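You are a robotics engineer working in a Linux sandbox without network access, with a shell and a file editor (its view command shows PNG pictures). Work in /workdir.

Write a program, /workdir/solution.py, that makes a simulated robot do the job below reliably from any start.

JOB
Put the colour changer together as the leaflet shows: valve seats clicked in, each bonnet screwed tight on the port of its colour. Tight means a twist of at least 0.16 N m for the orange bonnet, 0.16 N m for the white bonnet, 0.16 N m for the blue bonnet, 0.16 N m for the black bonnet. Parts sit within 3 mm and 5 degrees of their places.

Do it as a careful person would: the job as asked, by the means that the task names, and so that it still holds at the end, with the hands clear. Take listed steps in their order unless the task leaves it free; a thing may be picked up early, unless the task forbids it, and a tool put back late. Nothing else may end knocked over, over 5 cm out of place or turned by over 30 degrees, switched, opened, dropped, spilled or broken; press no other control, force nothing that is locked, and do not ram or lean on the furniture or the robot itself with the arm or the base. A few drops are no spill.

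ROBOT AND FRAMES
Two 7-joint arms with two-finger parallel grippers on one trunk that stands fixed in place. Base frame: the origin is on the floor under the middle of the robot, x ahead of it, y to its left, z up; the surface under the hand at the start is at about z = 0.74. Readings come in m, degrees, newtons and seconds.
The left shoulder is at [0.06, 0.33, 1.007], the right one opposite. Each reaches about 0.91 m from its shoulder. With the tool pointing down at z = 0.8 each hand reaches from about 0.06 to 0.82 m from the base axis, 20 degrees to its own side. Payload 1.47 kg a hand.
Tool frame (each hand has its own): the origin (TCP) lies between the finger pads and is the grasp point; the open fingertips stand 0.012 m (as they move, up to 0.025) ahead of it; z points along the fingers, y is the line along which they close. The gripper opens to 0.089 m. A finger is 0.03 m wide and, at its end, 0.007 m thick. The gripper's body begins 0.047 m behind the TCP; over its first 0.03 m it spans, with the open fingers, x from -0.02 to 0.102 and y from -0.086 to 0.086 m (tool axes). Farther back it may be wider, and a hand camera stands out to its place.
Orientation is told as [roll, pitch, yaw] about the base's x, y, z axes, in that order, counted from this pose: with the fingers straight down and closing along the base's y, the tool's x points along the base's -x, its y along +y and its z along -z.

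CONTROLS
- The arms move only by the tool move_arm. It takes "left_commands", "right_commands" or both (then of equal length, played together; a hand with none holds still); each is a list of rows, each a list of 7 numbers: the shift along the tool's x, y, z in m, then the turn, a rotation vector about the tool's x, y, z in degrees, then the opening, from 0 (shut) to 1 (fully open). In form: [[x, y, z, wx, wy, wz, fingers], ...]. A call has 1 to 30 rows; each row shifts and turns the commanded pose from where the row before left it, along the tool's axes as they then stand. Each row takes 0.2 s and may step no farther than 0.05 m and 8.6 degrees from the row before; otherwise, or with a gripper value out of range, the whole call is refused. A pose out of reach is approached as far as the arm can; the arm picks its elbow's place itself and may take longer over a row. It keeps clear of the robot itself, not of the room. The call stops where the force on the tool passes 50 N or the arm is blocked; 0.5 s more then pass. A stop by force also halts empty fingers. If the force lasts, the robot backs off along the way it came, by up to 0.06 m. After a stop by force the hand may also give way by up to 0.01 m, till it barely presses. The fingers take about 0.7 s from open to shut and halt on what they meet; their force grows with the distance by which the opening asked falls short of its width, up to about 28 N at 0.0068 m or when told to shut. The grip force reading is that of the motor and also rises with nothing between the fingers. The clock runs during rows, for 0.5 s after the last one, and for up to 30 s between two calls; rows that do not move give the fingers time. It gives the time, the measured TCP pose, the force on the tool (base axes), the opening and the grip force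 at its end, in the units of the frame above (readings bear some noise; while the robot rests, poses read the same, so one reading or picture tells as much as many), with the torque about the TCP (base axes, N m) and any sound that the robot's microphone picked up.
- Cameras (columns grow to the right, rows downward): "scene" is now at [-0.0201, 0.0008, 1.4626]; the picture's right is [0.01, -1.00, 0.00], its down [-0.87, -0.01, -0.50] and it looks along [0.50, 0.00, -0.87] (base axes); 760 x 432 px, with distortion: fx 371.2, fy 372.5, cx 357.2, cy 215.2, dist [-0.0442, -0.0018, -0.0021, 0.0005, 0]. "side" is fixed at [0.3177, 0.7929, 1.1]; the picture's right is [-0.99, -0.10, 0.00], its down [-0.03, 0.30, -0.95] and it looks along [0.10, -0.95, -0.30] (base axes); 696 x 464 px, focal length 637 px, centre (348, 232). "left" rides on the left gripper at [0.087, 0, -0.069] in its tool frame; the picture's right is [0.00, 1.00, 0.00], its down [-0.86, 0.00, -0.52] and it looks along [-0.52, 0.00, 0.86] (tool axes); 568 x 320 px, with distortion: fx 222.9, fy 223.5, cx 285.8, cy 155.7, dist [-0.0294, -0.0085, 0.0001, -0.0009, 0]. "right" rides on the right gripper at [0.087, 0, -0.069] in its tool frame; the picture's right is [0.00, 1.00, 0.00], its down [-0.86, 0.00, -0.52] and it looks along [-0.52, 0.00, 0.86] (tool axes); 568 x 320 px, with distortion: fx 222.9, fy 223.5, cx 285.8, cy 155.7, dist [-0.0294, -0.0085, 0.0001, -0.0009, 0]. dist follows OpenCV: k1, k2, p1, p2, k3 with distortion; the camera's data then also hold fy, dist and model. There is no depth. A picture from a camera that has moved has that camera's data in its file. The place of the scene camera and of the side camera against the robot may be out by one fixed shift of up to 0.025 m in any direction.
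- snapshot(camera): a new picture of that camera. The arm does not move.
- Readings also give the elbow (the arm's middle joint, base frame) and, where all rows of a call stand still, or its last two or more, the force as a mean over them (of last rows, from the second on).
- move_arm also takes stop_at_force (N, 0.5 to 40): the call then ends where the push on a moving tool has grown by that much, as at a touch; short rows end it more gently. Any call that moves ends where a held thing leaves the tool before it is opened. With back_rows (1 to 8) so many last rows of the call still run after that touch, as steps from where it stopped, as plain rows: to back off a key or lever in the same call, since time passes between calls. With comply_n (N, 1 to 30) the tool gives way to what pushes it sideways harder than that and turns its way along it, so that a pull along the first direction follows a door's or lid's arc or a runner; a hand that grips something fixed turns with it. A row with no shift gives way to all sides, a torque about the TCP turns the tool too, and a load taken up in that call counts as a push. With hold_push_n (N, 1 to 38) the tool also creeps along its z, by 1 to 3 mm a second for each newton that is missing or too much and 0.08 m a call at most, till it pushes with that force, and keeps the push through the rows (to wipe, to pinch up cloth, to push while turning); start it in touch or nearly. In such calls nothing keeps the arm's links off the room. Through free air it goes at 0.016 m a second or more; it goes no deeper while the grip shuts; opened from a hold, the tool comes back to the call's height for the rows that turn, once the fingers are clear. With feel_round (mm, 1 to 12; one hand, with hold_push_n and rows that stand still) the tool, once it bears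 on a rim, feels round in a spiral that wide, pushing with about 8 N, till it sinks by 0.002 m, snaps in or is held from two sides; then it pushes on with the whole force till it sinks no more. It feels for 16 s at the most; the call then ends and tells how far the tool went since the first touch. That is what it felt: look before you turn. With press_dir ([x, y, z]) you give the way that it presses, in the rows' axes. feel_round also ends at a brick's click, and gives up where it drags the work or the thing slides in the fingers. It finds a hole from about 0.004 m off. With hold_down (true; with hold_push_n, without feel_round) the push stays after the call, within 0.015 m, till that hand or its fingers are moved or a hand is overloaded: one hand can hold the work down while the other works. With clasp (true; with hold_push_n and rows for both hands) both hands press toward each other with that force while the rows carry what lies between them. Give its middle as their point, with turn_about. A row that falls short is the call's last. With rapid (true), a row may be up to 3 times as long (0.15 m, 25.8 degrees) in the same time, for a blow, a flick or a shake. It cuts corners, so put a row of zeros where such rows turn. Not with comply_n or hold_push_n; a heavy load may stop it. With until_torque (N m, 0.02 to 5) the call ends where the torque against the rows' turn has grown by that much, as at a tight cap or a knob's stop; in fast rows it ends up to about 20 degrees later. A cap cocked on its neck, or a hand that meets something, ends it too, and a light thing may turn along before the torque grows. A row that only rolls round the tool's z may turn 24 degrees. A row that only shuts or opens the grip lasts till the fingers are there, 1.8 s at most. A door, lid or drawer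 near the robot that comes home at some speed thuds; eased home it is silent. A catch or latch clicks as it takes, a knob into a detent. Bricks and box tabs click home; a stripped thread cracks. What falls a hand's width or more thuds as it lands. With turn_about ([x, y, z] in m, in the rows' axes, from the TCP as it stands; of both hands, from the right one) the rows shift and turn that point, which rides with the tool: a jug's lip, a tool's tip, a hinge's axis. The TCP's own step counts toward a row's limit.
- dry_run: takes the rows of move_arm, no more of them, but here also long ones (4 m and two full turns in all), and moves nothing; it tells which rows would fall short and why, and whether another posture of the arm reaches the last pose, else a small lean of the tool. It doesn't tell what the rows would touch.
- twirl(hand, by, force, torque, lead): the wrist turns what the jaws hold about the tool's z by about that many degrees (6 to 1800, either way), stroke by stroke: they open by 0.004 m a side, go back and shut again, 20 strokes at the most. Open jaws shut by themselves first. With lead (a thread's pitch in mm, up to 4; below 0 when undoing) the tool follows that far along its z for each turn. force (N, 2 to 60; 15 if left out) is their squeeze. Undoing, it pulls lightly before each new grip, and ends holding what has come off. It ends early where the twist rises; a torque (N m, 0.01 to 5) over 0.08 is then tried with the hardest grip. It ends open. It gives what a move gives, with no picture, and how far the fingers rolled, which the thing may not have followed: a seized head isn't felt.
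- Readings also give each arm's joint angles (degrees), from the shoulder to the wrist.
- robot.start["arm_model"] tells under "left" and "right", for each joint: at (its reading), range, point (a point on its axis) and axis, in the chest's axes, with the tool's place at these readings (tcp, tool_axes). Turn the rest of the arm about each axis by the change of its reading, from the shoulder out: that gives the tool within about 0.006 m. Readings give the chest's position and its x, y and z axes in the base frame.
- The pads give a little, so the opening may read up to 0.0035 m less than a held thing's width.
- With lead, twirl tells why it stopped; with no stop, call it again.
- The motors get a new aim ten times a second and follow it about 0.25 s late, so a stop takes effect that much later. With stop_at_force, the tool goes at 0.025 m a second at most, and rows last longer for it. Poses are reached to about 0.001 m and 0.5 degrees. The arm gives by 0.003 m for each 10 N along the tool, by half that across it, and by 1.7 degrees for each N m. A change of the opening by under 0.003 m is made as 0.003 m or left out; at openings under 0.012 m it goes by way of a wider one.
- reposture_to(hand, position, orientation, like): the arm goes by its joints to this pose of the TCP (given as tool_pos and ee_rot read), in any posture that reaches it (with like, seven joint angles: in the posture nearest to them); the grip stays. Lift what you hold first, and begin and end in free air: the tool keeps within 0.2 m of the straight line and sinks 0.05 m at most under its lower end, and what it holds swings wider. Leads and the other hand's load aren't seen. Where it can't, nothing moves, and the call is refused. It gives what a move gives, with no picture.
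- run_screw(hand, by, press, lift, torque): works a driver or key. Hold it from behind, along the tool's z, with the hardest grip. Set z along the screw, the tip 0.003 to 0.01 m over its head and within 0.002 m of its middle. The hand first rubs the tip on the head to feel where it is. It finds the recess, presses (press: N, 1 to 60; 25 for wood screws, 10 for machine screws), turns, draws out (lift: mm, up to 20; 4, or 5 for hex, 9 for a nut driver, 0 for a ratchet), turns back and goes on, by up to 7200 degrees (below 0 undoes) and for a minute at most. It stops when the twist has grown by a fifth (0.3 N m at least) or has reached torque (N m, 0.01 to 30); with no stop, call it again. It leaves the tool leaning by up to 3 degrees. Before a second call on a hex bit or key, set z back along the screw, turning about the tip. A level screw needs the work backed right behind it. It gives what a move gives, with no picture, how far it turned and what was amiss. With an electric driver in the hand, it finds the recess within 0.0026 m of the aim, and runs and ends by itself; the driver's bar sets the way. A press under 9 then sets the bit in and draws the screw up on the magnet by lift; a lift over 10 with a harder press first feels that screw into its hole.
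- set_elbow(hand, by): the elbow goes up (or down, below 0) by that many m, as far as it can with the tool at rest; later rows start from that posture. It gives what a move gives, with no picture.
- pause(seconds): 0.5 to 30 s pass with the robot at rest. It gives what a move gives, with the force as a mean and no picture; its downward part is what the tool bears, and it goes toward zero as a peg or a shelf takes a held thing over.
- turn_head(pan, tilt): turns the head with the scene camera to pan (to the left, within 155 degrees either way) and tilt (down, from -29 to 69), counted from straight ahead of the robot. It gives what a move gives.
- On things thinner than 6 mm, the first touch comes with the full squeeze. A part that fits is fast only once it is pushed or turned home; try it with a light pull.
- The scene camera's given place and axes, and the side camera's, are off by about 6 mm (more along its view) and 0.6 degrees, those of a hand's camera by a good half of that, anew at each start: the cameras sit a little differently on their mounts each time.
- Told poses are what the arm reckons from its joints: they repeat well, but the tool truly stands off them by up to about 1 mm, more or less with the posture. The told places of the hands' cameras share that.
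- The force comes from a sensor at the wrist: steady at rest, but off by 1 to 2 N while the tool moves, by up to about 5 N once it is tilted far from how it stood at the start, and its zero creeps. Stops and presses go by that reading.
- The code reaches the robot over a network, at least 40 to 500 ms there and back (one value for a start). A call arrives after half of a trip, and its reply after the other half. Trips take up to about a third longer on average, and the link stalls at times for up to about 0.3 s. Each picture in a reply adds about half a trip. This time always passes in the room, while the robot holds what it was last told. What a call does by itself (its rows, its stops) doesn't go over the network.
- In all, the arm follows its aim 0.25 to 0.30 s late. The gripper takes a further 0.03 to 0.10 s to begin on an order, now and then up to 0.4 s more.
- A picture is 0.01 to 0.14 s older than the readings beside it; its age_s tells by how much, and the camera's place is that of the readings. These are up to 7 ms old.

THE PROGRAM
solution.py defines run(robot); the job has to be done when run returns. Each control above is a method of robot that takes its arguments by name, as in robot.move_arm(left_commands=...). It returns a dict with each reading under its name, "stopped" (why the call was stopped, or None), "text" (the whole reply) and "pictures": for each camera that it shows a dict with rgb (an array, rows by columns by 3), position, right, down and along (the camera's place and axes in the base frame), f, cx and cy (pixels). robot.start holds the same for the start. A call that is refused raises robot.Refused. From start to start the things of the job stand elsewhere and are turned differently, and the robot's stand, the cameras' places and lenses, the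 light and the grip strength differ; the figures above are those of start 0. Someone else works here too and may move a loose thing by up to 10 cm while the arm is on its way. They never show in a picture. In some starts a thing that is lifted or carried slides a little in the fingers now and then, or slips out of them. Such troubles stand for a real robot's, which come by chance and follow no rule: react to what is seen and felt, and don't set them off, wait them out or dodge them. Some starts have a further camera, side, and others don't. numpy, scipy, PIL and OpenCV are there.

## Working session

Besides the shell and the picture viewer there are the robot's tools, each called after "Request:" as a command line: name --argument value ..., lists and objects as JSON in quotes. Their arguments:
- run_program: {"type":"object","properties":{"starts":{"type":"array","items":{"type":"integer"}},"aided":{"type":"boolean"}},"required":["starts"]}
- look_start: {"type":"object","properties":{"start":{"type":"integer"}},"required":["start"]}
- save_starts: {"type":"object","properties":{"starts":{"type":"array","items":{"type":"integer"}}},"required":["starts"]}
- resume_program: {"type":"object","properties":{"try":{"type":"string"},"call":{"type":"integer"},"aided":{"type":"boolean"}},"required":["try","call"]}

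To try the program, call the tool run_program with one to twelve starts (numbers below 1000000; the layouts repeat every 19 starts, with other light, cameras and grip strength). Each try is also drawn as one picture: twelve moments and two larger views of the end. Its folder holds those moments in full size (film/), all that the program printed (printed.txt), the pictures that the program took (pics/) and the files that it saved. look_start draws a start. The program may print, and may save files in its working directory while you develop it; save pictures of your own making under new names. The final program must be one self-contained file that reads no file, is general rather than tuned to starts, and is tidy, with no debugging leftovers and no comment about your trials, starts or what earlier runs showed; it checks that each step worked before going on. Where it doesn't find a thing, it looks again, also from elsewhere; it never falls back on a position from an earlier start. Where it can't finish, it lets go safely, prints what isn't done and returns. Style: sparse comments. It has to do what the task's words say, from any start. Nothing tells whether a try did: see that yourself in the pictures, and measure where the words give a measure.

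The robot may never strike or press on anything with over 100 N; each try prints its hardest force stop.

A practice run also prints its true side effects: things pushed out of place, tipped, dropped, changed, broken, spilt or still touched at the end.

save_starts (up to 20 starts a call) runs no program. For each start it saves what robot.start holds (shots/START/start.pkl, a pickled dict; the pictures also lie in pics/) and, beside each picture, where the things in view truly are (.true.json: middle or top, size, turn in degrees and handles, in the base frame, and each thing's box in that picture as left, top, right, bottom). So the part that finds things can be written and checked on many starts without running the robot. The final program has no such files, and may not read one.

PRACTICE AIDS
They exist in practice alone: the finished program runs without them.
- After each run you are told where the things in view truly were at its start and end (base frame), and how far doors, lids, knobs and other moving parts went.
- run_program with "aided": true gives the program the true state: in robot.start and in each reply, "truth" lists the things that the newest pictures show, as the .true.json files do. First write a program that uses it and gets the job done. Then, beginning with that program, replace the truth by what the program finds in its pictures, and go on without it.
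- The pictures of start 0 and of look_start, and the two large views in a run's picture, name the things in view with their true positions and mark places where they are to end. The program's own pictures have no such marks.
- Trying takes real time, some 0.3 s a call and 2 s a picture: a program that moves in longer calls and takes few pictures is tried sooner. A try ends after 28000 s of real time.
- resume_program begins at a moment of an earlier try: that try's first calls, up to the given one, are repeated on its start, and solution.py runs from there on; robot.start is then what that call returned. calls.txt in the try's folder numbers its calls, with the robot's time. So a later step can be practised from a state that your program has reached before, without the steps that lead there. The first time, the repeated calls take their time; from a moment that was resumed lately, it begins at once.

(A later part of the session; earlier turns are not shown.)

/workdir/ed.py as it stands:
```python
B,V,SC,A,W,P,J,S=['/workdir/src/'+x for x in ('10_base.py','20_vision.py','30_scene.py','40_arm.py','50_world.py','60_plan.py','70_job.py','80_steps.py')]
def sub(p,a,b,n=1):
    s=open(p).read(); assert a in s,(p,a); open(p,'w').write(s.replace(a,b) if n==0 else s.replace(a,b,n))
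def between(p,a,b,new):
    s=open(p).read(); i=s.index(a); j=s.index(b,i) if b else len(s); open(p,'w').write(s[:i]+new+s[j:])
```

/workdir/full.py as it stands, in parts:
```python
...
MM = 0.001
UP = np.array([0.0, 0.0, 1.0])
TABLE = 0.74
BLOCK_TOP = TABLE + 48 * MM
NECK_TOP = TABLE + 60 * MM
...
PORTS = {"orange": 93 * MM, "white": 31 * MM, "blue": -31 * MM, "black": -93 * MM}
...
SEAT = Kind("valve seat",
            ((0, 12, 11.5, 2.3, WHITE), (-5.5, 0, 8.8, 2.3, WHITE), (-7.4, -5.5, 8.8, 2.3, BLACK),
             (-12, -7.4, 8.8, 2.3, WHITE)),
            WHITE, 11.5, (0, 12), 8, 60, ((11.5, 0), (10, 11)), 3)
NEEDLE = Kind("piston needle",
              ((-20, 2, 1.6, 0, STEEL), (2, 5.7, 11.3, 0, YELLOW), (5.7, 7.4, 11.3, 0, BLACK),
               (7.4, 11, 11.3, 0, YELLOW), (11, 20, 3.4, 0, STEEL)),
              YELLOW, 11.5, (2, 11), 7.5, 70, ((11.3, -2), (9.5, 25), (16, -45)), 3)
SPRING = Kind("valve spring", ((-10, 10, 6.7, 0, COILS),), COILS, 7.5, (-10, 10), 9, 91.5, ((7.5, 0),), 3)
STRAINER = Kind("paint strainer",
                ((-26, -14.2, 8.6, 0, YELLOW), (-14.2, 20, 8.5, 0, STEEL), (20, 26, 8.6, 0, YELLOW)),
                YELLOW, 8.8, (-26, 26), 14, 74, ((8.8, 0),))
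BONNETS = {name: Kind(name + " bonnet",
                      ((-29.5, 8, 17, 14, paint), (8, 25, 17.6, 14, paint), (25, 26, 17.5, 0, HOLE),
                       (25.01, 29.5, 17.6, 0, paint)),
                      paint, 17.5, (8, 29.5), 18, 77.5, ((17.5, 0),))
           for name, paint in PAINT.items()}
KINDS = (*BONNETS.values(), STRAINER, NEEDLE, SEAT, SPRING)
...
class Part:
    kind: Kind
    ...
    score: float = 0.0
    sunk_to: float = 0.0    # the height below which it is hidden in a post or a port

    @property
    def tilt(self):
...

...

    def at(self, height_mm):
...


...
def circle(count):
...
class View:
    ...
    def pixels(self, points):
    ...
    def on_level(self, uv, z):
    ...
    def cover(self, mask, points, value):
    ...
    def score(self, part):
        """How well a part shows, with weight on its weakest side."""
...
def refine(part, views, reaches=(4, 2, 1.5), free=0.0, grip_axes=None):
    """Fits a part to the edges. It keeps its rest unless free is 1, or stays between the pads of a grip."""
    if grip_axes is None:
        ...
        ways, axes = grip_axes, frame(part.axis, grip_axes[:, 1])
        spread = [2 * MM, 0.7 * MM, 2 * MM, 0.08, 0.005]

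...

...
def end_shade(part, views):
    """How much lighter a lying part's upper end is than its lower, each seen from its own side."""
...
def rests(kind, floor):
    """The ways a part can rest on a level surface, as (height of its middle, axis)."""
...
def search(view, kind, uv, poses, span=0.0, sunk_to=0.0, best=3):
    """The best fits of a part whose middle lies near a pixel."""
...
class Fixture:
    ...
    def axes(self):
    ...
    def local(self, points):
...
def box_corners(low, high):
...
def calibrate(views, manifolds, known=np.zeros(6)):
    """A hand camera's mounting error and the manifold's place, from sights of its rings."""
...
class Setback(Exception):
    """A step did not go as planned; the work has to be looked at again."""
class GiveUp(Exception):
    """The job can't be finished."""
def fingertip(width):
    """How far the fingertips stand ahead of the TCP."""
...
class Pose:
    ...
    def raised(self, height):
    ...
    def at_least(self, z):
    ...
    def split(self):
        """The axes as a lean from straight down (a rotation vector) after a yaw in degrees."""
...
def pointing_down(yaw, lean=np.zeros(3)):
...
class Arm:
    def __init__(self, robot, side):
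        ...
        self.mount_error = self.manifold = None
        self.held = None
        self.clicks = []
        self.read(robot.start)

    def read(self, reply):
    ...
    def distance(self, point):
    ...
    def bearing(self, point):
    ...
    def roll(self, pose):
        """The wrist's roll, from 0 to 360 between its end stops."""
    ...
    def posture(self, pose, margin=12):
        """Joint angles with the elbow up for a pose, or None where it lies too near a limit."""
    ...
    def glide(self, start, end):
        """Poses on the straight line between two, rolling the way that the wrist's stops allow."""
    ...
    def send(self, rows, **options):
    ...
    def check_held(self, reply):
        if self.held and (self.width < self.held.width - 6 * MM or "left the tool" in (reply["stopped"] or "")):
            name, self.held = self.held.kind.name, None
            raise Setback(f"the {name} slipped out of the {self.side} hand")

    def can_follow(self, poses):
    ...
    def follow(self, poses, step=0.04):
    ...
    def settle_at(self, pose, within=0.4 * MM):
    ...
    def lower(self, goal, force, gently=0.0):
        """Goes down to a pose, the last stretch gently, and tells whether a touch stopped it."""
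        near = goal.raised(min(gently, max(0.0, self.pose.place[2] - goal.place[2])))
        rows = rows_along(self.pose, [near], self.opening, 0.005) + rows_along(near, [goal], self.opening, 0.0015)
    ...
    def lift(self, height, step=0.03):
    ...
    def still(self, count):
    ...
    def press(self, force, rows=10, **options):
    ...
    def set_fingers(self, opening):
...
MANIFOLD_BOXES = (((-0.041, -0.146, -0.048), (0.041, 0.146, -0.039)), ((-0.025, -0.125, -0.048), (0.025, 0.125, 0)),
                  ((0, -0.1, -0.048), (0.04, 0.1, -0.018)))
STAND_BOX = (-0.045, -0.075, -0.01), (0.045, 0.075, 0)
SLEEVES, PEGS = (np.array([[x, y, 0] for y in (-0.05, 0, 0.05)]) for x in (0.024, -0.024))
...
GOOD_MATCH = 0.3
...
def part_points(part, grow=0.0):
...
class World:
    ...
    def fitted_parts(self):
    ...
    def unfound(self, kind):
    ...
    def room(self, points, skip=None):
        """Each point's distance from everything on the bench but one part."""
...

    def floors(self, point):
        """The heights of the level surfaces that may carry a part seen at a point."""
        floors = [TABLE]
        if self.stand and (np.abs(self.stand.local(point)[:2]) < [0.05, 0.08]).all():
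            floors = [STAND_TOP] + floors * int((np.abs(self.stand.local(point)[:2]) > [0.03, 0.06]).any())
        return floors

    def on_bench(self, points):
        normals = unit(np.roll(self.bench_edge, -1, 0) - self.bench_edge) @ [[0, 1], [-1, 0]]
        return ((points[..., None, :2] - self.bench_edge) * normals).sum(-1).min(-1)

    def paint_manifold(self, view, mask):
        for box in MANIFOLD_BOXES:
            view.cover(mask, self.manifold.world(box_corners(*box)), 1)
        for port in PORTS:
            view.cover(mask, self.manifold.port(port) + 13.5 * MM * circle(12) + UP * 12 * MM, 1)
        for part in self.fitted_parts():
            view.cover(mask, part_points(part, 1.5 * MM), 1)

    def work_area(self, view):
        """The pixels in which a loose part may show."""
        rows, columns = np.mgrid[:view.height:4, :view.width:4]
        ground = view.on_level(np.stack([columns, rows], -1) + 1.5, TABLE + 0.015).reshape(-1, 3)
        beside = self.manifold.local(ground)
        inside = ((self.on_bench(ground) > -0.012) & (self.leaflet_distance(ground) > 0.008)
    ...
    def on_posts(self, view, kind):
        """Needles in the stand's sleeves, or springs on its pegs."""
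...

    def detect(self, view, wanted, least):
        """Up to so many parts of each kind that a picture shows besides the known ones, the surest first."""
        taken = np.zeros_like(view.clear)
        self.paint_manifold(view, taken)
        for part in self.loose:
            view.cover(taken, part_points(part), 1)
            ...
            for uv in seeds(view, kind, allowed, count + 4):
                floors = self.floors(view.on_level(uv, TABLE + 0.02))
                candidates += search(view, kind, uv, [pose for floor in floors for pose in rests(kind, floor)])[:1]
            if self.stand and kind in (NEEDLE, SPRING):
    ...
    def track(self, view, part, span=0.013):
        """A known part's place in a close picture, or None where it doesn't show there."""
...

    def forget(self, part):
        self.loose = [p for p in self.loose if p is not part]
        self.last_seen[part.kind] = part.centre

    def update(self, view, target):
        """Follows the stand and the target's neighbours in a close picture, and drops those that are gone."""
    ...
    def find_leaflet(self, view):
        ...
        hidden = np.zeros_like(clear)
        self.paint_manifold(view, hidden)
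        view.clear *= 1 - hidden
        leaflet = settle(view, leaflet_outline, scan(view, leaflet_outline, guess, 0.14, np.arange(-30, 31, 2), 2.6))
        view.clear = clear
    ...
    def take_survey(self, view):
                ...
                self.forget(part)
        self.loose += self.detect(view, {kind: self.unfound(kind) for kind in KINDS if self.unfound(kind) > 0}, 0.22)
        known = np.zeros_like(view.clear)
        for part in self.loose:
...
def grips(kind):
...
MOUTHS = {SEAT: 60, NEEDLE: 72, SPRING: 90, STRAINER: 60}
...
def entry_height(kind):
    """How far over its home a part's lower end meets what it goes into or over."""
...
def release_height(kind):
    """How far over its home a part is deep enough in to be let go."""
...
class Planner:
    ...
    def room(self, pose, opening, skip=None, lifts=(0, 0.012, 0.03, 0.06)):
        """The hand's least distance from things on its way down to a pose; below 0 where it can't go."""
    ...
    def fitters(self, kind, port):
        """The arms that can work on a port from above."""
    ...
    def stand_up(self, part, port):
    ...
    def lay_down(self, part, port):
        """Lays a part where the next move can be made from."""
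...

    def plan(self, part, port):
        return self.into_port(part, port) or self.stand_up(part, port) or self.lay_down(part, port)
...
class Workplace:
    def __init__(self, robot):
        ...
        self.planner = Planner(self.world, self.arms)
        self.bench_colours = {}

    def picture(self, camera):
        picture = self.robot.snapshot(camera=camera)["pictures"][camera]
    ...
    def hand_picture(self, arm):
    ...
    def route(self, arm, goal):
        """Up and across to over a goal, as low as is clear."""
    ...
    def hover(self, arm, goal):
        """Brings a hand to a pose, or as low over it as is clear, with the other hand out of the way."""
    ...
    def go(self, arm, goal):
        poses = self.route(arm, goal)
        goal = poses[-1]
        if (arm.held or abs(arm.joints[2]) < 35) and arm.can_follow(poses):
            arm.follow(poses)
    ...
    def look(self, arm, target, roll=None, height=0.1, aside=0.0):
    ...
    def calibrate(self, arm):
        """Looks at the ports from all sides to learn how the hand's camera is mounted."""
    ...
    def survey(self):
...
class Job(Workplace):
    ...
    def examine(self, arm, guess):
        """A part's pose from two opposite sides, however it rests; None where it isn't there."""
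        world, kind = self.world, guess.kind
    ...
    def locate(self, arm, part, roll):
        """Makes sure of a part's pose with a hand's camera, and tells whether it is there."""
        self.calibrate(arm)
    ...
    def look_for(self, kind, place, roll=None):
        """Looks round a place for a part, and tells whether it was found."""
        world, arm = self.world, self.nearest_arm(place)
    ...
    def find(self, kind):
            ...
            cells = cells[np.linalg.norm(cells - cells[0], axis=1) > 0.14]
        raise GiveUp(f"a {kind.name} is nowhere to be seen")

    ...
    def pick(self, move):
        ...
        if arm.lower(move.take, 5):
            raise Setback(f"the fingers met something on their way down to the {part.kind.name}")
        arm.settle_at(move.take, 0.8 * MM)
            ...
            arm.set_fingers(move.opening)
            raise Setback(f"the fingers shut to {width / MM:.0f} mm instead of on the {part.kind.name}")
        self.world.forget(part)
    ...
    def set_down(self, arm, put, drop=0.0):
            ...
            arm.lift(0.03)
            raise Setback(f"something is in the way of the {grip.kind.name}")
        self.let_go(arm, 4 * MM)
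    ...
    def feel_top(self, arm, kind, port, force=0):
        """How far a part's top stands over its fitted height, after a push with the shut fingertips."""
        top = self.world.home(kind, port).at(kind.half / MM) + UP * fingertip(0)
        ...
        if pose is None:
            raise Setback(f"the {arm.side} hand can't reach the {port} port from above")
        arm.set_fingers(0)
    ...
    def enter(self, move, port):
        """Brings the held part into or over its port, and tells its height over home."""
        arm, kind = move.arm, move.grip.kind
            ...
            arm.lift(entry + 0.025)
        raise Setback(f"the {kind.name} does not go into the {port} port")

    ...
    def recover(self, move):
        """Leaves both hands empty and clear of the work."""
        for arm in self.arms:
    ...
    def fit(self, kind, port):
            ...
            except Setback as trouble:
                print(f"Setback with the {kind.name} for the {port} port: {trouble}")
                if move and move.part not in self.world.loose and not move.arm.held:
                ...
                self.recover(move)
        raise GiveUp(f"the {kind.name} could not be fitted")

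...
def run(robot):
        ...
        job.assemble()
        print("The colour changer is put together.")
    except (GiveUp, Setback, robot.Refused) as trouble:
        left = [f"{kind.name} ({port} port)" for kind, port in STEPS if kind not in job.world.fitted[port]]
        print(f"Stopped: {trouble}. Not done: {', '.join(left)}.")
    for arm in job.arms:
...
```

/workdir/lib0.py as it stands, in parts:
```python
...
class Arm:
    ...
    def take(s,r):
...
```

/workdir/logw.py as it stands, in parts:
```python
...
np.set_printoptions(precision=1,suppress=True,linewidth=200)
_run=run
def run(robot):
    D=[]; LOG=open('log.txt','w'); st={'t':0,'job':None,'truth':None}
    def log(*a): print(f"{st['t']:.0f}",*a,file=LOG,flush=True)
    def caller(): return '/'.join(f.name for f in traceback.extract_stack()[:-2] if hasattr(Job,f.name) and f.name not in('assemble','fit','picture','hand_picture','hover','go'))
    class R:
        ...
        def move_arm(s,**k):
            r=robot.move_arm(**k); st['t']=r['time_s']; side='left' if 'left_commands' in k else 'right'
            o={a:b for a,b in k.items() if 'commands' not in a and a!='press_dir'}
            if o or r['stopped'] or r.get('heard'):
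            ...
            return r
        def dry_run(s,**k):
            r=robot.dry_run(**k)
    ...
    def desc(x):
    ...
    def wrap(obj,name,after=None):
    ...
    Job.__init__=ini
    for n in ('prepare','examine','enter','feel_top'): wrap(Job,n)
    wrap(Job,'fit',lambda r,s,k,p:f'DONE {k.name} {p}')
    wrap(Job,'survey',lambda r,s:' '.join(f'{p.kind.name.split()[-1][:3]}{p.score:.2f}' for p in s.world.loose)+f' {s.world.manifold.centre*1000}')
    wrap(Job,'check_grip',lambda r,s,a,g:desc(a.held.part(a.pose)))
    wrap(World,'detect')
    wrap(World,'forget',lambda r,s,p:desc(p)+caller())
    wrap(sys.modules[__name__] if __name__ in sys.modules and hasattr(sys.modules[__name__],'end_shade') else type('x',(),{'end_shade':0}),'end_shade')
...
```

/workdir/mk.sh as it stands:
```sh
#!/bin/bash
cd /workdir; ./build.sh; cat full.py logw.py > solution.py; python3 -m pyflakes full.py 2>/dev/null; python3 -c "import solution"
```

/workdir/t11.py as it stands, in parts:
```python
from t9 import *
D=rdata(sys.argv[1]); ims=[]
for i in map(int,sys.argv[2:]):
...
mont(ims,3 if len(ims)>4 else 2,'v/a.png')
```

```bash
cd /workdir; cat > src/80_steps.py <<'EOF'


# ---------------------------------------------------------------- finding and handling parts

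class Handler(Workplace):
    def nearest_arm(self, point):
        return min(self.arms, key=lambda arm: abs(arm.distance(point) - 0.42) + 0.15 * (arm.pose.place[2] > 1.0)
                   + (not 0.22 < arm.distance(point) < 0.7))

    def examine(self, arm, guess):
        """A part's pose from two opposite sides, however it rests; None where it isn't there."""
        world, kind = self.world, guess.kind
        along = np.degrees(np.arctan2(guess.axis[1], guess.axis[0])) - arm.bearing(guess.centre)
        rolls = sorted(np.array([along, along + 180]) % 360, key=lambda r: abs(r - arm.roll(arm.pose)))
        views = [self.look(arm, guess.centre, roll, 0.085, 0.03) for roll in rolls]
        world.update(views[-1], guess)
        return world.identify(views, guess)

    def locate(self, arm, part, roll=None):
        """Makes sure of a part's pose with a hand's camera, and tells whether it is there."""
        self.calibrate(arm)
        seen = None
        if part.tilt < 10 and not part.doubtful:
            view = self.look(arm, part.centre, roll)
            self.world.update(view, part)
            seen = self.world.track(view, part)
        if seen is None or (seen.score < GOOD_MATCH and not part.sunk_to):
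            seen = self.examine(arm, part)
        if seen is None:
            self.world.forget(part, phantom=True)
            return False
        part.centre, part.axis, part.sunk_to, part.doubtful = seen.centre, seen.axis, seen.sunk_to, False
        return True

    def confirm(self, guess):
        guess.doubtful = not guess.sunk_to
        try:
            return self.locate(self.nearest_arm(guess.centre), guess)
        except Setback:
            self.world.forget(guess, phantom=True)
            return False

    def look_for(self, kind, place, roll=None):
        """Looks round a place for a part, and tells whether it was found."""
        arm = self.nearest_arm(place)
        try:
            self.calibrate(arm)
            view = self.look(arm, place * [1, 1, 0] + UP * TABLE, roll, 0.15)
        except Setback:
            return False
        for guess in sorted(self.world.detect(view, {kind: 3}, 0.2), key=lambda p: -p.merit):
            if np.linalg.norm(guess.centre - view.place) < 0.42:
                self.world.loose.append(guess)
                if self.confirm(guess):
                    return True
        return False

    def find(self, kind):
        """Searches where a part was last, then from the head, then all over the bench."""
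        world = self.world
        last = world.last_seen.get(kind)
        for rolls in ((120, 300), (210, 30)):
            world.phantoms = []
            if last is not None and any(self.look_for(kind, last, roll) for roll in rolls):
                return
            known = list(world.loose)
            self.survey()
            if any(self.confirm(p) for p in list(world.loose) if p.kind is kind and p not in known):
                return
            cells = np.concatenate([world.bare_cells, [world.manifold.port(port) for port in PORTS]])
            middle = world.manifold.centre if last is None else last
            cells = cells[np.argsort(np.linalg.norm(cells - middle, axis=1))]
            while len(cells):
                if self.look_for(kind, cells[0], rolls[0]):
                    return
                cells = cells[np.linalg.norm(cells - cells[0], axis=1) > 0.14]
        raise GiveUp(f"a {kind.name} is nowhere to be seen")

    def prepare(self, kind, port):
        """The next move toward fitting a part, checked from close by with the hand that is to make it."""
        world, checked = self.world, None
        for _ in range(10):
            for other in (kind, *KINDS):
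                while world.unfound(other) > 0:
                    self.find(other)
            parts = sorted((p for p in world.loose if p.kind is kind), key=lambda p: (
                not checked or p is not checked[1], np.linalg.norm(p.centre - world.manifold.port(port))))
            move = next(filter(None, (self.planner.plan(part, port) for part in parts)), None)
            if move is None and checked:
                move = self.planner.make_room(parts[0], port)
            arm, part = (move.arm, move.part) if move else (self.nearest_arm(parts[0].centre), parts[0])
            if checked == (arm, part):
                if move:
                    return move
                part.doubtful = True
                break
            checked = (arm, part) if self.locate(arm, part, arm.roll(move.take) if move else None) else None
        raise Setback(f"there is no way to take the {kind.name}")

    def pick(self, move):
        arm, part = move.arm, move.part
        arm.opening = move.opening
        self.hover(arm, move.take)
        if arm.lower(move.take, 5):
            part.doubtful = not part.sunk_to
            raise Setback(f"the fingers met something on their way down to the {part.kind.name}")
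        arm.settle_at(move.take, 0.8 * MM)
        arm.set_fingers(0)
        width = arm.width
        if not -4 * MM < width - move.grip.width < 2 * MM:
            arm.set_fingers(move.opening)
            self.world.forget(part)
            raise Setback(f"the fingers shut to {width / MM:.0f} mm instead of on the {part.kind.name}")
        self.world.forget(part)
        arm.held = move.grip
        arm.lift(0.035 if part.sunk_to else 0.015, 0.01)

    def check_grip(self, arm):
        """Looks at the held part, and takes over its place in the fingers."""
        grip, pose, view = arm.held, arm.pose, self.hand_picture(arm)
        view.shadowed = grip.kind is not SPRING
        expected = grip.part(pose)
        expected.score = view.score(expected)
        shifted, turned = (refine(expected, [view], (5, 3, 2, 1.5), free, pose.axes) for free in (0, 1))
        seen = max((1.0, expected), (0.97, shifted), (0.8, turned), key=lambda s: s[0] * s[1].score)[1]
        arm.held = replace(grip, centre=(seen.centre - pose.place) @ pose.axes, axis=seen.axis @ pose.axes)

    def let_go(self, arm):
        arm.set_fingers(arm.held.width + 7 * MM)
        arm.lift(0.05, 0.015)

    def set_down(self, arm, put, drop=0.0):
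        grip = arm.held
        self.hover(arm, put)
        touched = arm.lower(put.raised(0 if drop else -4 * MM), 3, 0.011)
        if touched and arm.pose.place[2] > put.place[2] + 6 * MM:
            arm.lift(0.03)
            raise Setback(f"something is in the way of the {grip.kind.name}")
        self.let_go(arm)
        self.world.loose.append(grip.part(put.raised(-drop)))

    def recover(self, move):
        """Leaves both hands empty and clear of the work."""
        for arm in self.arms:
            if arm.held:
                try:
                    self.set_down(arm, arm.held.pose(move.part, move.take.axes[:, 1]))
                    self.world.loose[-1].sunk_to = move.part.sunk_to
                except Setback:
                    arm.set_fingers(move.opening)
            elif arm.opening < arm.width - 3 * MM:
                arm.set_fingers(arm.width + 7 * MM)
            if arm.pose.place[2] < 0.95:
                arm.lift(0.05)
            if arm.lost:
                self.world.last_seen[arm.lost.kind], arm.lost = arm.lost.centre, None


# ---------------------------------------------------------------- the job

STEPS = ([(kind, port) for kind in (SEAT, NEEDLE, SPRING) for port in ("orange", "white", "blue")]
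         + [(STRAINER, "black")] + [(kind, port) for port, kind in BONNETS.items()])
THREAD_PITCH = 1.5 * MM
THREAD_LENGTH = 5 * MM
TIGHT = 0.225       # N m, with a margin over the 0.16 that is asked for


class Job(Handler):
    def enter(self, move, port):
        """Brings the held part into or over its port, and tells its height over home."""
        arm, kind = move.arm, move.grip.kind
        home, entry, inside = self.world.home(kind, port), entry_height(kind), release_height(kind) + 1.5 * MM
        in_front = self.world.manifold.axes @ [-0.075, 0, 0]
        self.hover(arm, move.put.shifted(in_front + UP * (arm.pose.place[2] - move.put.place[2])))
        for _ in range(3):
            self.check_grip(arm)
            goal = arm.held.pose(home, move.put.axes[:, 1])
            self.hover(arm, goal.raised(entry))
            arm.lower(goal.raised(move.short or -1.5 * MM), 4, entry + 6 * MM - move.short)
            for _ in range(2):
                before = arm.pose.place - goal.place
                if before[2] < inside or np.linalg.norm(before[:2]) > 5 * MM:
                    break
                arm.press(8, feel_round=5)
                if arm.pose.place[2] - goal.place[2] > before[2] - 1.5 * MM:
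                    break
            off = arm.pose.place - goal.place
            if -4 * MM < off[2] < inside and np.linalg.norm(off[:2]) < 6.5 * MM:
                return off[2]
            arm.lift(entry + 0.025)
        raise Setback(f"the {kind.name} does not go into the {port} port")

    def fell_home(self, kind, port):
        """Whether a part that was lost over its port shows there."""
        home, last = self.world.home(kind, port), self.world.last_seen.get(kind)
        if self.world.unfound(kind) <= 0 or last is None or np.linalg.norm((last - home.centre)[:2]) > 0.03:
            return False
        arm = self.fitter(kind, port)
        home.sunk_to = TABLE + MOUTHS.get(kind, 0) * MM * (kind is not SPRING)
        seen = refine(home, [self.look(arm, home.centre, roll, 0.085, 0.03) for roll in (120, 300)], free=0.3)
        return seen.score > 0.25 and seen.tilt < 12 and np.linalg.norm((seen.centre - home.centre)[:2]) < 3.5 * MM

    def fitter(self, kind, port):
        arm = min(self.planner.fitters(kind, port) or self.arms, key=lambda a: a.pose.place[2])
        self.calibrate(arm)
        return arm

    def feel_top(self, arm, kind, port, force=0):
        """How far a part's top stands over its fitted height, after a push with the shut fingertips."""
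        top = self.world.home(kind, port).at(kind.half / MM) + UP * fingertip(0)
        rolls = sorted([np.clip(arm.roll(arm.pose), 25, 335), *range(30, 331, 15)],
                       key=lambda r: abs(r - arm.roll(arm.pose)))
        poses = (Pose(top, pointing_down(arm.bearing(top) + roll)) for roll in rolls)
        pose = next((p for p in poses if self.planner.room(p.raised(0.004), 0) > 0 and arm.posture(p) is not None), None)
        if pose is None:
            raise Setback(f"the {arm.side} hand can't reach the {port} port from above")
        arm.set_fingers(0)
        self.hover(arm, pose.raised(0.02))
        if arm.lower(pose.raised(-4 * MM), 3, 0.012) and force:
            arm.press(force, 15)
        height = arm.pose.place[2] - top[2]
        arm.lift(0.06 if force else 0.03)
        return height

    def settle_part(self, arm, kind, port):
        """Makes sure by touch that a part is home, and presses on it while its seat hasn't clicked."""
        height = None
        for _ in range(3):
            unclicked = arm.clicks[-1:] == ["pop"] or (kind is SEAT and not arm.clicks)
            if height is not None and (height < -3 * MM or (height < 2 * MM and not unclicked)):
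                break
            height = self.feel_top(arm, kind, port, 37 if unclicked else 0 if height is None else 8)
        return height

    def grasp_bonnet(self, arm, kind, port, height, roll):
        """Takes a bonnet on its thread afresh, with the wrist rolled for a stroke."""
        home = self.world.home(kind, port)
        place = home.centre + UP * (height + grips(kind)[0].centre[2])
        goal = Pose(place, pointing_down(arm.bearing(place) + roll))
        arm.set_fingers(0.046)
        if np.linalg.norm(arm.pose.place - place) < 8 * MM:
            arm.follow(arm.glide(arm.pose, goal))
            arm.raise_elbow()
        else:
            self.hover(arm, goal)
            if arm.lower(goal, 5):
                raise Setback(f"the fingers met something on their way down to the {kind.name}")
        arm.settle_at(goal)
        arm.set_fingers(0)
        if abs(arm.width - 2 * kind.radius) > 4 * MM:
            self.unfit(kind, port, "is not between the fingers")

    def turn_bonnet(self, arm, kind, port, height, degrees):
        """Turns a bonnet stroke by stroke till it binds, and tells how far it went."""
        turned, sense = 0.0, np.sign(degrees)
        while turned < abs(degrees):
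            left = float(np.clip(height - sense * THREAD_PITCH * turned / 360, 0, THREAD_LENGTH))
            self.grasp_bonnet(arm, kind, port, left, 180 + 145 * sense)
            start = arm.roll(arm.pose)
            steps = [10] * 29 if left > 2.4 * MM or sense < 0 else [10] * 14 + [5] * 30 if left > 1.6 * MM else [5] * 58
            rows = [[0, 0, sense * step * THREAD_PITCH / 360, 0, 0, sense * step, 0] for step in steps]
            reply = arm.send(rows, until_torque=0.08 if sense > 0 else 0.5)
            turned += abs(start - arm.roll(arm.pose))
            if reply["stopped"]:
                break
        arm.set_fingers(0.046)
        arm.lift(0.05, 0.015)
        return turned

    def tighten(self, arm, kind, port):
        """Turns in small steps till the wrist feels the twist at rest, and tells whether it did."""
        self.grasp_bonnet(arm, kind, port, 0, 300)
        arm.send(arm.still(3))
        zero = arm.twist
        for _ in range(40):
            step = 3 if arm.twist - zero < TIGHT - 0.03 else 2
            arm.send([[0, 0, 0, 0, 0, step, 0]] + arm.still(3))
            if arm.twist - zero > TIGHT:
                break
        twist = arm.twist - zero
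        arm.set_fingers(0.046)
        arm.lift(0.05, 0.015)
        return twist > TIGHT - 0.035

    def screw_on(self, arm, kind, port, height):
        for _ in range(4):
            turned = self.turn_bonnet(arm, kind, port, height, 360 * (height / THREAD_PITCH + 1))
            height = self.feel_top(arm, kind, port)
            if not -3 * MM < height < 9 * MM:
                break
            if height < 2 * MM and self.tighten(arm, kind, port):
                return height
            if height >= 2 * MM:
                self.turn_bonnet(arm, kind, port, height, -min(turned, 720) - 90)
                height = self.feel_top(arm, kind, port, 8)
            height = max(height, 0.0)
        else:
            raise Setback(f"the {kind.name} does not screw down tight")
        return height

    def unfit(self, kind, port, reason):
        self.world.fitted[port].remove(kind)
        self.world.last_seen[kind] = self.world.home(kind, port).centre + self.world.manifold.axes @ [-0.035, 0, 0]
        raise Setback(f"the {kind.name} {reason}")

    def advance(self, kind, port):
        """Makes the next move toward fitting a part, and tells whether the part is now home."""
        world, height, sure = self.world, THREAD_LENGTH, False
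        self.move = None
        if kind in world.fitted[port]:
            arm = self.fitter(kind, port)
        elif self.fell_home(kind, port):
            world.fitted[port].append(kind)
            return False
        else:
            self.move = move = self.prepare(kind, port)
            arm = move.arm
            self.pick(move)
            if not move.into_port:
                self.check_grip(arm)
                self.set_down(arm, arm.held.pose(move.grip.part(move.put), move.put.axes[:, 1]), move.short)
                return False
            arm.clicks = []
            height = self.enter(move, port)
            world.fitted[port].append(kind)
            if kind in MOUTHS:
                self.let_go(arm)
            sure = kind is not SEAT and move.grip.slant == 0 and abs(height) < 2 * MM and not arm.clicks
        if kind not in MOUTHS:
            height = self.screw_on(arm, kind, port, height)
        elif not sure:
            height = self.settle_part(arm, kind, port)
        if abs(height) > 2.5 * MM:
            self.unfit(kind, port, f"is felt {height / MM:.0f} mm off its height")
        return True

    def fit(self, kind, port):
        for _ in range(14):
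            try:
                if self.advance(kind, port):
                    return
            except Setback as trouble:
                print(f"Setback with the {kind.name} for the {port} port: {trouble}")
                self.recover(self.move)
        raise GiveUp(f"the {kind.name} could not be fitted")

    def withdraw(self):
        for action in (lambda: self.recover(self.move), *(functools.partial(self.park, arm) for arm in self.arms)):
            try:
                action()
            except (Setback, self.robot.Refused) as trouble:
                print(f"While clearing the hands: {trouble}")


def run(robot):
    job, left = Job(robot), list(STEPS)
    try:
        job.survey()
        while left:
            job.fit(*left[0])
            left.pop(0)
        print("The colour changer is put together.")
    except (GiveUp, Setback, robot.Refused) as trouble:
        print(f"Stopped: {trouble}. Not done: " + ", ".join(f"{kind.name} ({port} port)" for kind, port in left))
    job.withdraw()
EOF
python3 - <<'EOF'
from ed import *
sub(B,"in a post or a port\n","in a post or a port\n    doubtful: bool = False  # the way it rests has yet to be seen from close by\n")
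sub(V,"spread = [2 * MM, 0.7 * MM, 2 * MM, 0.08, 0.005]","spread = [2 * MM, 0.7 * MM, 2 * MM, 0.003 + 0.1 * free, 0.003]")
sub(V,"It keeps its rest unless free is 1, or stays between the pads of a grip.","Unless free, it keeps its rest on the bench or its slant between the pads.")
sub(A,"        self.held = None\n        self.clicks","        self.held = self.lost = None\n        self.clicks")
sub(A,'''            name, self.held = self.held.kind.name, None
            raise Setback(f"the {name} slipped out of the {self.side} hand")
''','''            self.lost, self.held = self.held.part(self.pose), None
            raise Setback(f"the {self.lost.kind.name} slipped out of the {self.side} hand")

    def raise_elbow(self):
        """Rows let the elbow drift aside, toward the joints' stops."""
        if abs(self.joints[2]) > 20:
            self.check_held(self.read(self.robot.set_elbow(hand=self.side, by=0.3)))
''')
sub(A,'''        near = goal.raised(min(gently''','''        self.settle_at(goal.at_least(self.pose.place[2]))
        near = goal.raised(min(gently''')
sub(J,'''        poses = self.route(arm, goal)
        goal = poses[-1]
''','''        arm.raise_elbow()
        poses = self.route(arm, goal)
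        goal = poses[-1]
''')
sub(J,"        self.bench_colours = {}\n","        self.bench_colours = {}\n        self.move = None\n")
sub(W,'''    def forget(self, part):
        self.loose = [p for p in self.loose if p is not part]
        self.last_seen[part.kind] = part.centre
''','''    def identify(self, views, guess):
        """The pose that explains several close pictures best, for a part near a guess; None if none does."""
        kind = guess.kind
        poses = [pose for floor in self.floors(guess.centre) for pose in rests(kind, floor)]
        options = [p for view in views for p in search(view, kind, view.pixels(guess.centre), poses, 0.013, best=4)]
        options += [Part(kind, p.centre, -p.axis) for p in options if abs(p.axis[2]) < 0.3 and kind is not SPRING]
        if self.stand and kind in (NEEDLE, SPRING):
            options += [p for p in self.on_posts(views[0], kind) if np.linalg.norm(p.centre - guess.centre) < 0.02]
        options = sorted((refine(p, views) for p in options), key=lambda p: -p.merit)
        if not options:
            return None
        best = options[0]
        askew = max((refine(p, views, free=1) for p in options[:3]), key=lambda p: p.score)
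        if askew.score > 1.2 * best.score and askew.centre[2] > TABLE + 0.8 * min(kind.radius, kind.half):
            best = askew
        if kind in BONNETS.values() and abs(best.axis[2]) < 0.3 and end_shade(best, views) < -0.1:
            best = refine(Part(kind, best.centre, -best.axis), views)
        return best if best.score > 0.22 else None

    def forget(self, part, phantom=False):
        self.loose = [p for p in self.loose if p is not part]
        self.phantoms += [(part.kind, part.centre)] * phantom
        if not part.doubtful:
            self.last_seen[part.kind] = part.centre
''')
between(W,"    def floors(self","    def on_bench",'''    def floors(self, point):
        """The heights of the level surfaces that may carry a part seen at a point."""
        surfaces = [(self.manifold, *box) for box in MANIFOLD_BOXES[:2]] + [(self.stand, *STAND_BOX)] * bool(self.stand)
        floors = [TABLE]
        for fixture, low, high in surfaces:
            inside = (np.array(high[:2]) - np.abs(fixture.local(point)[:2])).min()
            if inside > -0.012:
                floors = floors * int(inside < 0.015) + [fixture.centre[2] + high[2]]
        return floors

''')
between(W,"    def paint_manifold","    def work_area",'''    def paint_manifold(self, view, mask):
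        for box in MANIFOLD_BOXES:
            view.cover(mask, self.manifold.world(box_corners(*box)), 1)

    def paint_ports(self, view, mask):
        for port in PORTS:
            neck = self.manifold.port(port) + 13.5 * MM * circle(12)
            view.cover(mask, np.concatenate([neck, neck + UP * (NECK_TOP - BLOCK_TOP)]), 1)
            view.cover(mask, self.manifold.world(box_corners(*FITTING_BOX) + [0, PORTS[port], 0]), 1)
        for part in self.fitted_parts():
            view.cover(mask, part_points(part, 1.5 * MM), 1)

''')
sub(W,"STAND_BOX = ","FITTING_BOX = (0.025, -0.008, -0.034), (0.042, 0.008, -0.018)\nSTAND_BOX = ")
sub(W,"def detect(self, view, wanted, least):","def detect(self, view, wanted, least, close=True):")
sub(W,'''        self.paint_manifold(view, taken)
        for part in self.loose:''','''        self.paint_ports(view, taken)
        if not close:
            self.paint_manifold(view, taken)
        for part in self.loose:''')
sub(W,'''                floors = self.floors(view.on_level(uv, TABLE + 0.02))
''','''                floors = {floor for z in (TABLE, BLOCK_TOP) for floor in self.floors(view.on_level(uv, z + 0.012))
                          if (floor > TABLE + 0.03) == (z > TABLE)} or {TABLE}
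''')
sub(W,"if self.unfound(kind) > 0}, 0.22)","if self.unfound(kind) > 0},\n                                  0.22, close=False)")
sub(W,"        self.paint_manifold(view, hidden)\n","        self.paint_manifold(view, hidden)\n        self.paint_ports(view, hidden)\n")
sub(P,"    def plan(self, part, port):",'''    def make_room(self, part, port):
        """Moves the nearest neighbour of a part that can't be taken."""
        for other in sorted(self.world.loose, key=lambda p: np.linalg.norm(p.centre - part.centre))[1:4]:
            if np.linalg.norm(other.centre - part.centre) < 0.08 and not other.sunk_to:
                move = self.stand_up(other, port) or self.lay_down(other, port)
                if move:
                    return move
        return None

    def plan(self, part, port):''')
L='/workdir/logw.py'
sub(L,"lambda r,s,a,g:desc","lambda r,s,a:desc")
sub(L,"('prepare','examine','enter','feel_top')","('prepare','examine','enter','feel_top','turn_bonnet','fell_home')")
sub(L,"    wrap(World,'detect')","    wrap(World,'detect'); wrap(Job,'tighten',lambda r,*a:f\"{r} {st.pop('tw',[])}\")")
sub(L,"lambda r,s,p:desc(p)+caller())","lambda r,s,p,*a:desc(p)+caller()) if 0 else 0")
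sub(L,"            r=robot.move_arm(**k); st['t']=r['time_s']; side='left' if 'left_commands' in k else 'right'\n","""            side='left' if 'left_commands' in k else 'right'; arm=[a for a in st['job'].arms if a.side==side][0]; rows=k[side+'_commands']
            if arm.held and st.get('grip') is None: st['grip']=1; st['fuse']=rng.uniform(.02,DROPLEN) if rng.uniform()<DROP.get(arm.held.kind.name.split()[-1],0) else 9e9
            if not arm.held: st['grip']=None
            if arm.held and len(k)==1:
                for i,row in enumerate(rows):
                    st['fuse']-=np.linalg.norm(row[:3])
                    if st['fuse']<0:
                        st['fuse']=9e9; o=arm.held.width/.089+.09; robot.move_arm(**{side+'_commands':rows[:i+1]+[[0]*6+[o]]*3}); k={side+'_commands':[[0]*7]}; log('TESTDROP'); break
            r=robot.move_arm(**k); st['t']=r['time_s']
            if caller().endswith('tighten'): st.setdefault('tw',[]).append(r[side+'_wrist_torque'][2])
""")
sub(L,"        def dry_run(s,**k):","""        def set_elbow(s,**k):
            a=[a for a in st['job'].arms if a.side==k['hand']][0]; r=robot.set_elbow(**k); log('ELBOW',a.joints[2],r[k['hand']+'_joint angles'][2],(r[k['hand']+'_tool_pos']-a.pose.place)*1000,round(r['time_s']-st['t'],1),r['stopped'] or ''); st['t']=r['time_s']; return r
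        def dry_run(s,**k):""")
sub(L,"_run=run\n","_run=run\nDROP={}; DROPLEN=.3; LAST=99\n#OPT\ndel STEPS[LAST:]\n")
sub(L,"    D=[]; LOG","    rng=np.random.default_rng(int(robot.start['pictures']['scene']['rgb'].sum())); D=[]; LOG")
sub('/workdir/mk.sh',"cat full.py logw.py > solution.py","(cat full.py; sed \"s/^#OPT/$1/\" logw.py) > solution.py")
EOF
./mk.sh "DROP=dict(seat=.4,needle=.4,spring=.4,strainer=.5,bonnet=.25)"; tail -70 solution.py | grep DROP | cut -c1-100
```

```text
            if arm.held and st.get('grip') is None: st['grip']=1; st['fuse']=rng.uniform(.02,DROPLEN
                        st['fuse']=9e9; o=arm.held.width/.089+.09; robot.move_arm(**{side+'_commands
```

Request:
run_program --starts '[1,3,6]' --aided true

```text
start 1: the program ran to its end; ended at 789 s after 476 calls; force stops 0; side effects: none; picture: runs/020_start1/film.png
truly, at the start (base frame, m): piston needle middle [0.488, 0.06, 0.772], turned 94.0 degrees; valve spring middle [0.44, 0.057, 0.76], turned 94.0 degrees; piston needle middle [0.492, 0.01, 0.772], turned 94.0 degrees; valve spring middle [0.444, 0.007, 0.76], turned 94.0 degrees; piston needle middle [0.495, -0.039, 0.772], turned 94.0 degrees; valve spring middle [0.447, -0.043, 0.76], turned 94.0 degrees; paint strainer middle [0.541, 0.141, 0.766], turned -59.0 degrees; valve seat middle [0.521, 0.206, 0.752], turned -159.0 degrees; valve seat middle [0.411, 0.215, 0.752], turned 73.0 degrees; valve seat middle [0.457, -0.115, 0.752], turned 84.0 degrees; orange bonnet middle [0.381, 0.066, 0.757], turned -93.0 degrees; white bonnet middle [0.465, 0.127, 0.757], turned -15.0 degrees; blue bonnet middle [0.549, -0.011, 0.758], turned 70.0 degrees; black bonnet middle [0.437, 0.305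, 0.757], turned -20.0 degrees; needle stand middle [0.468, 0.009, 0.757], turned -86.0 degrees; red sample middle [0.687, -0.25, 0.755], turned -87.0 degrees
truly, at the end (base frame, m): piston needle middle [0.639, 0.203, 0.81], turned 109.0 degrees; valve spring middle [0.44, 0.057, 0.76], turned 94.0 degrees; piston needle middle [0.642, 0.139, 0.822], turned 87.0 degrees; valve spring middle [0.444, 0.007, 0.76], turned 94.0 degrees; piston needle middle [0.495, -0.039, 0.772], turned 94.0 degrees; valve spring middle [0.448, -0.042, 0.76], turned 94.0 degrees; paint strainer middle [0.541, 0.141, 0.766], turned -59.0 degrees; valve seat middle [0.638, 0.203, 0.8], turned -156.0 degrees; valve seat middle [0.638, 0.141, 0.8], turned 6.0 degrees; valve seat middle [0.638, 0.079, 0.8], turned 113.0 degrees; orange bonnet middle [0.381, 0.066, 0.757], turned -93.0 degrees; white bonnet middle [0.465, 0.127, 0.757], turned -15.0 degrees; blue bonnet middle [0.549, -0.011, 0.758], turned 70.0 degrees; black bonnet middle [0.437, 0.305, 0.757], turned -20.0 degrees; primed cover middle [0.683, 0.55, 0.755], turned -93.0 degrees
Setback with the valve seat for the white port: the valve seat slipped out of the left hand
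Setback with the valve seat for the white port: the right hand can't reach the white port from above
Setback with the valve seat for the blue port: the valve seat slipped out of the left hand
Setback with the piston needle for the white port: the piston needle slipped out of the left hand
Stopped: a piston needle is nowhere to be seen. Not done: piston needle (white port), piston needle (blue port), valve spring (orange port), valve spring (white port), valve spring (blue port), paint strainer (black port), orange bonnet (orange port), white bonnet (white port), blue bonnet (blue port), black bonnet (black port)

start 3: the program ran to its end; ended at 525 s after 355 calls; force stops 0; side effects: none; picture: runs/020_start3/film.png
truly, at the start (base frame, m): piston needle middle [0.491, -0.153, 0.772], turned 92.0 degrees; valve spring middle [0.443, -0.155, 0.76], turned 92.0 degrees; piston needle middle [0.493, -0.203, 0.772], turned 92.0 degrees; valve spring middle [0.445, -0.205, 0.76], turned 92.0 degrees; piston needle middle [0.495, -0.253, 0.772], turned 92.0 degrees; valve spring middle [0.447, -0.255, 0.76], turned 92.0 degrees; paint strainer middle [0.523, 0.093, 0.766], turned -155.0 degrees; valve seat middle [0.491, 0.136, 0.752], turned -60.0 degrees; valve seat middle [0.488, -0.082, 0.752], turned 132.0 degrees; valve seat middle [0.547, -0.01, 0.752], turned 133.0 degrees; orange bonnet middle [0.665, 0.203, 0.757], turned 104.0 degrees; white bonnet middle [0.467, 0.034, 0.757], turned 152.0 degrees; blue bonnet middle [0.591, -0.229, 0.757], turned -66.0 degrees; black bonnet middle [0.374, 0.084, 0.757], turned 117.0 degrees; needle stand middle [0.469, -0.204, 0.757], turned -88.0 degrees
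truly, at the end (base frame, m): piston needle middle [0.491, -0.153, 0.772], turned 92.0 degrees; valve spring middle [0.443, -0.155, 0.76], turned 92.0 degrees; piston needle middle [0.493, -0.203, 0.772], turned 92.0 degrees; valve spring middle [0.445, -0.205, 0.76], turned 92.0 degrees; piston needle middle [0.495, -0.253, 0.772], turned 92.0 degrees; valve spring middle [0.447, -0.255, 0.76], turned 92.0 degrees; paint strainer middle [0.523, 0.093, 0.766], turned -155.0 degrees; valve seat middle [0.701, -0.043, 0.75], turned 104.0 degrees; valve seat middle [0.638, -0.009, 0.8], turned 133.0 degrees; valve seat middle [0.638, 0.053, 0.8], turned 144.0 degrees; orange bonnet middle [0.665, 0.203, 0.757], turned 104.0 degrees; white bonnet middle [0.467, 0.034, 0.757], turned 84.0 degrees; blue bonnet middle [0.591, -0.229, 0.757], turned -66.0 degrees; black bonnet middle [0.374, 0.084, 0.757], turned 117.0 degrees; primed cover middle [0.683, 0.51, 0.755], turned -88.0 degrees
Setback with the valve seat for the orange port: the fingers shut to 0 mm instead of on the valve seat
Setback with the valve seat for the white port: the valve seat slipped out of the left hand
Setback with the valve seat for the blue port: the valve seat slipped out of the right hand
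Setback with the valve seat for the blue port: the valve seat slipped out of the right hand
Setback with the valve seat for the blue port: there is no way to take the valve seat
Setback with the valve seat for the blue port: there is no way to take the valve seat
Setback with the valve seat for the blue port: there is no way to take the valve seat
Setback with the valve seat for the blue port: there is no way to take the valve seat
Setback with the valve seat for the blue port: there is no way to take the valve seat
Setback with the valve seat for the blue port: there is no way to take the valve seat
Setback with the valve seat for the blue port: there is no way to take the valve seat
Setback with the valve seat for the blue port: there is no way to take the valve seat
Setback with the valve seat for the blue port: there is no way to take the valve seat
Setback with the valve seat for the blue port: there is no way to take the valve seat
Setback with the valve seat for the blue port: there is no way to take the valve seat
Setback with the valve seat for the blue port: there is no way to take the valve seat
Stopped: the valve seat could not be fitted. Not done: valve seat (blue port), piston needle (orange port), piston needle (white port), piston needle (blue port), valve spring (orange port), valve spring (white port), valve spring (blue port), paint strainer (black port), orange bonnet (orange port), white bonnet (white port), blue bonnet (blue port), black bonnet (black port)

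start 6: the program ran to its end; ended at 1610 s after 979 calls; force stops 0; side effects: none; picture: runs/020_start6/film.png
truly, at the start (base frame, m): piston needle middle [0.366, -0.057, 0.772], turned 80.0 degrees; valve spring middle [0.318, -0.049, 0.76], turned 80.0 degrees; piston needle middle [0.357, -0.106, 0.772], turned 80.0 degrees; valve spring middle [0.31, -0.098, 0.76], turned 80.0 degrees; piston needle middle [0.348, -0.155, 0.772], turned 80.0 degrees; valve spring middle [0.301, -0.147, 0.76], turned 80.0 degrees; paint strainer middle [0.297, 0.137, 0.766], turned 26.0 degrees; valve seat middle [0.222, -0.043, 0.752], turned -99.0 degrees; valve seat middle [0.424, -0.034, 0.752], turned -49.0 degrees; valve seat middle [0.232, -0.131, 0.752], turned 167.0 degrees; orange bonnet middle [0.43, -0.189, 0.757], turned 97.0 degrees; white bonnet middle [0.346, 0.041, 0.757], turned 136.0 degrees; blue bonnet middle [0.491, 0.213, 0.757], turned -57.0 degrees; black bonnet middle [0.413, 0.046, 0.757], turned -93.0 degrees; needle stand middle [0.333, -0.102, 0.757], turned -100.0 degrees; red sample middle [0.537, -0.35, 0.755], turned -87.0 degrees
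truly, at the end (base frame, m): piston needle middle [0.488, 0.103, 0.81], turned 110.0 degrees; valve spring middle [0.487, 0.102, 0.832], turned 111.0 degrees; piston needle middle [0.487, 0.041, 0.81], turned 94.0 degrees; valve spring middle [0.488, 0.04, 0.832], turned 110.0 degrees; piston needle middle [0.487, -0.021, 0.81], turned 94.0 degrees; valve spring middle [0.486, -0.022, 0.832], turned 121.0 degrees; paint strainer middle [0.488, -0.083, 0.814], turned -1.0 degrees; valve seat middle [0.488, 0.041, 0.8], turned -66.0 degrees; valve seat middle [0.488, 0.103, 0.8], turned -39.0 degrees; valve seat middle [0.488, -0.021, 0.8], turned -163.0 degrees; orange bonnet middle [0.488, 0.103, 0.818], turned 132.0 degrees; white bonnet middle [0.488, 0.041, 0.818], turned 8.0 degrees; blue bonnet middle [0.488, -0.021, 0.818], turned -47.0 degrees; black bonnet middle [0.488, -0.083, 0.818], turned 160.0 degrees; primed cover middle [0.533, 0.56, 0.755], turned -88.0 degrees; sample box right front ear middle [0.523, -0.506, 0.741], turned to -0.0 degrees (shut 90.0, open 0.0)
truly, parts that move: sample box right front ear turns from 90 (shut) to 0 (open) degrees: -0 at the start, -0 to -0 on the way, -0 at the end
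Setback with the valve seat for the orange port: the valve seat slipped out of the left hand
Setback with the paint strainer for the black port: the paint strainer slipped out of the left hand
Setback with the white bonnet for the white port: the white bonnet slipped out of the right hand
Setback with the white bonnet for the white port: the white bonnet slipped out of the left hand
The colour changer is put together.
```

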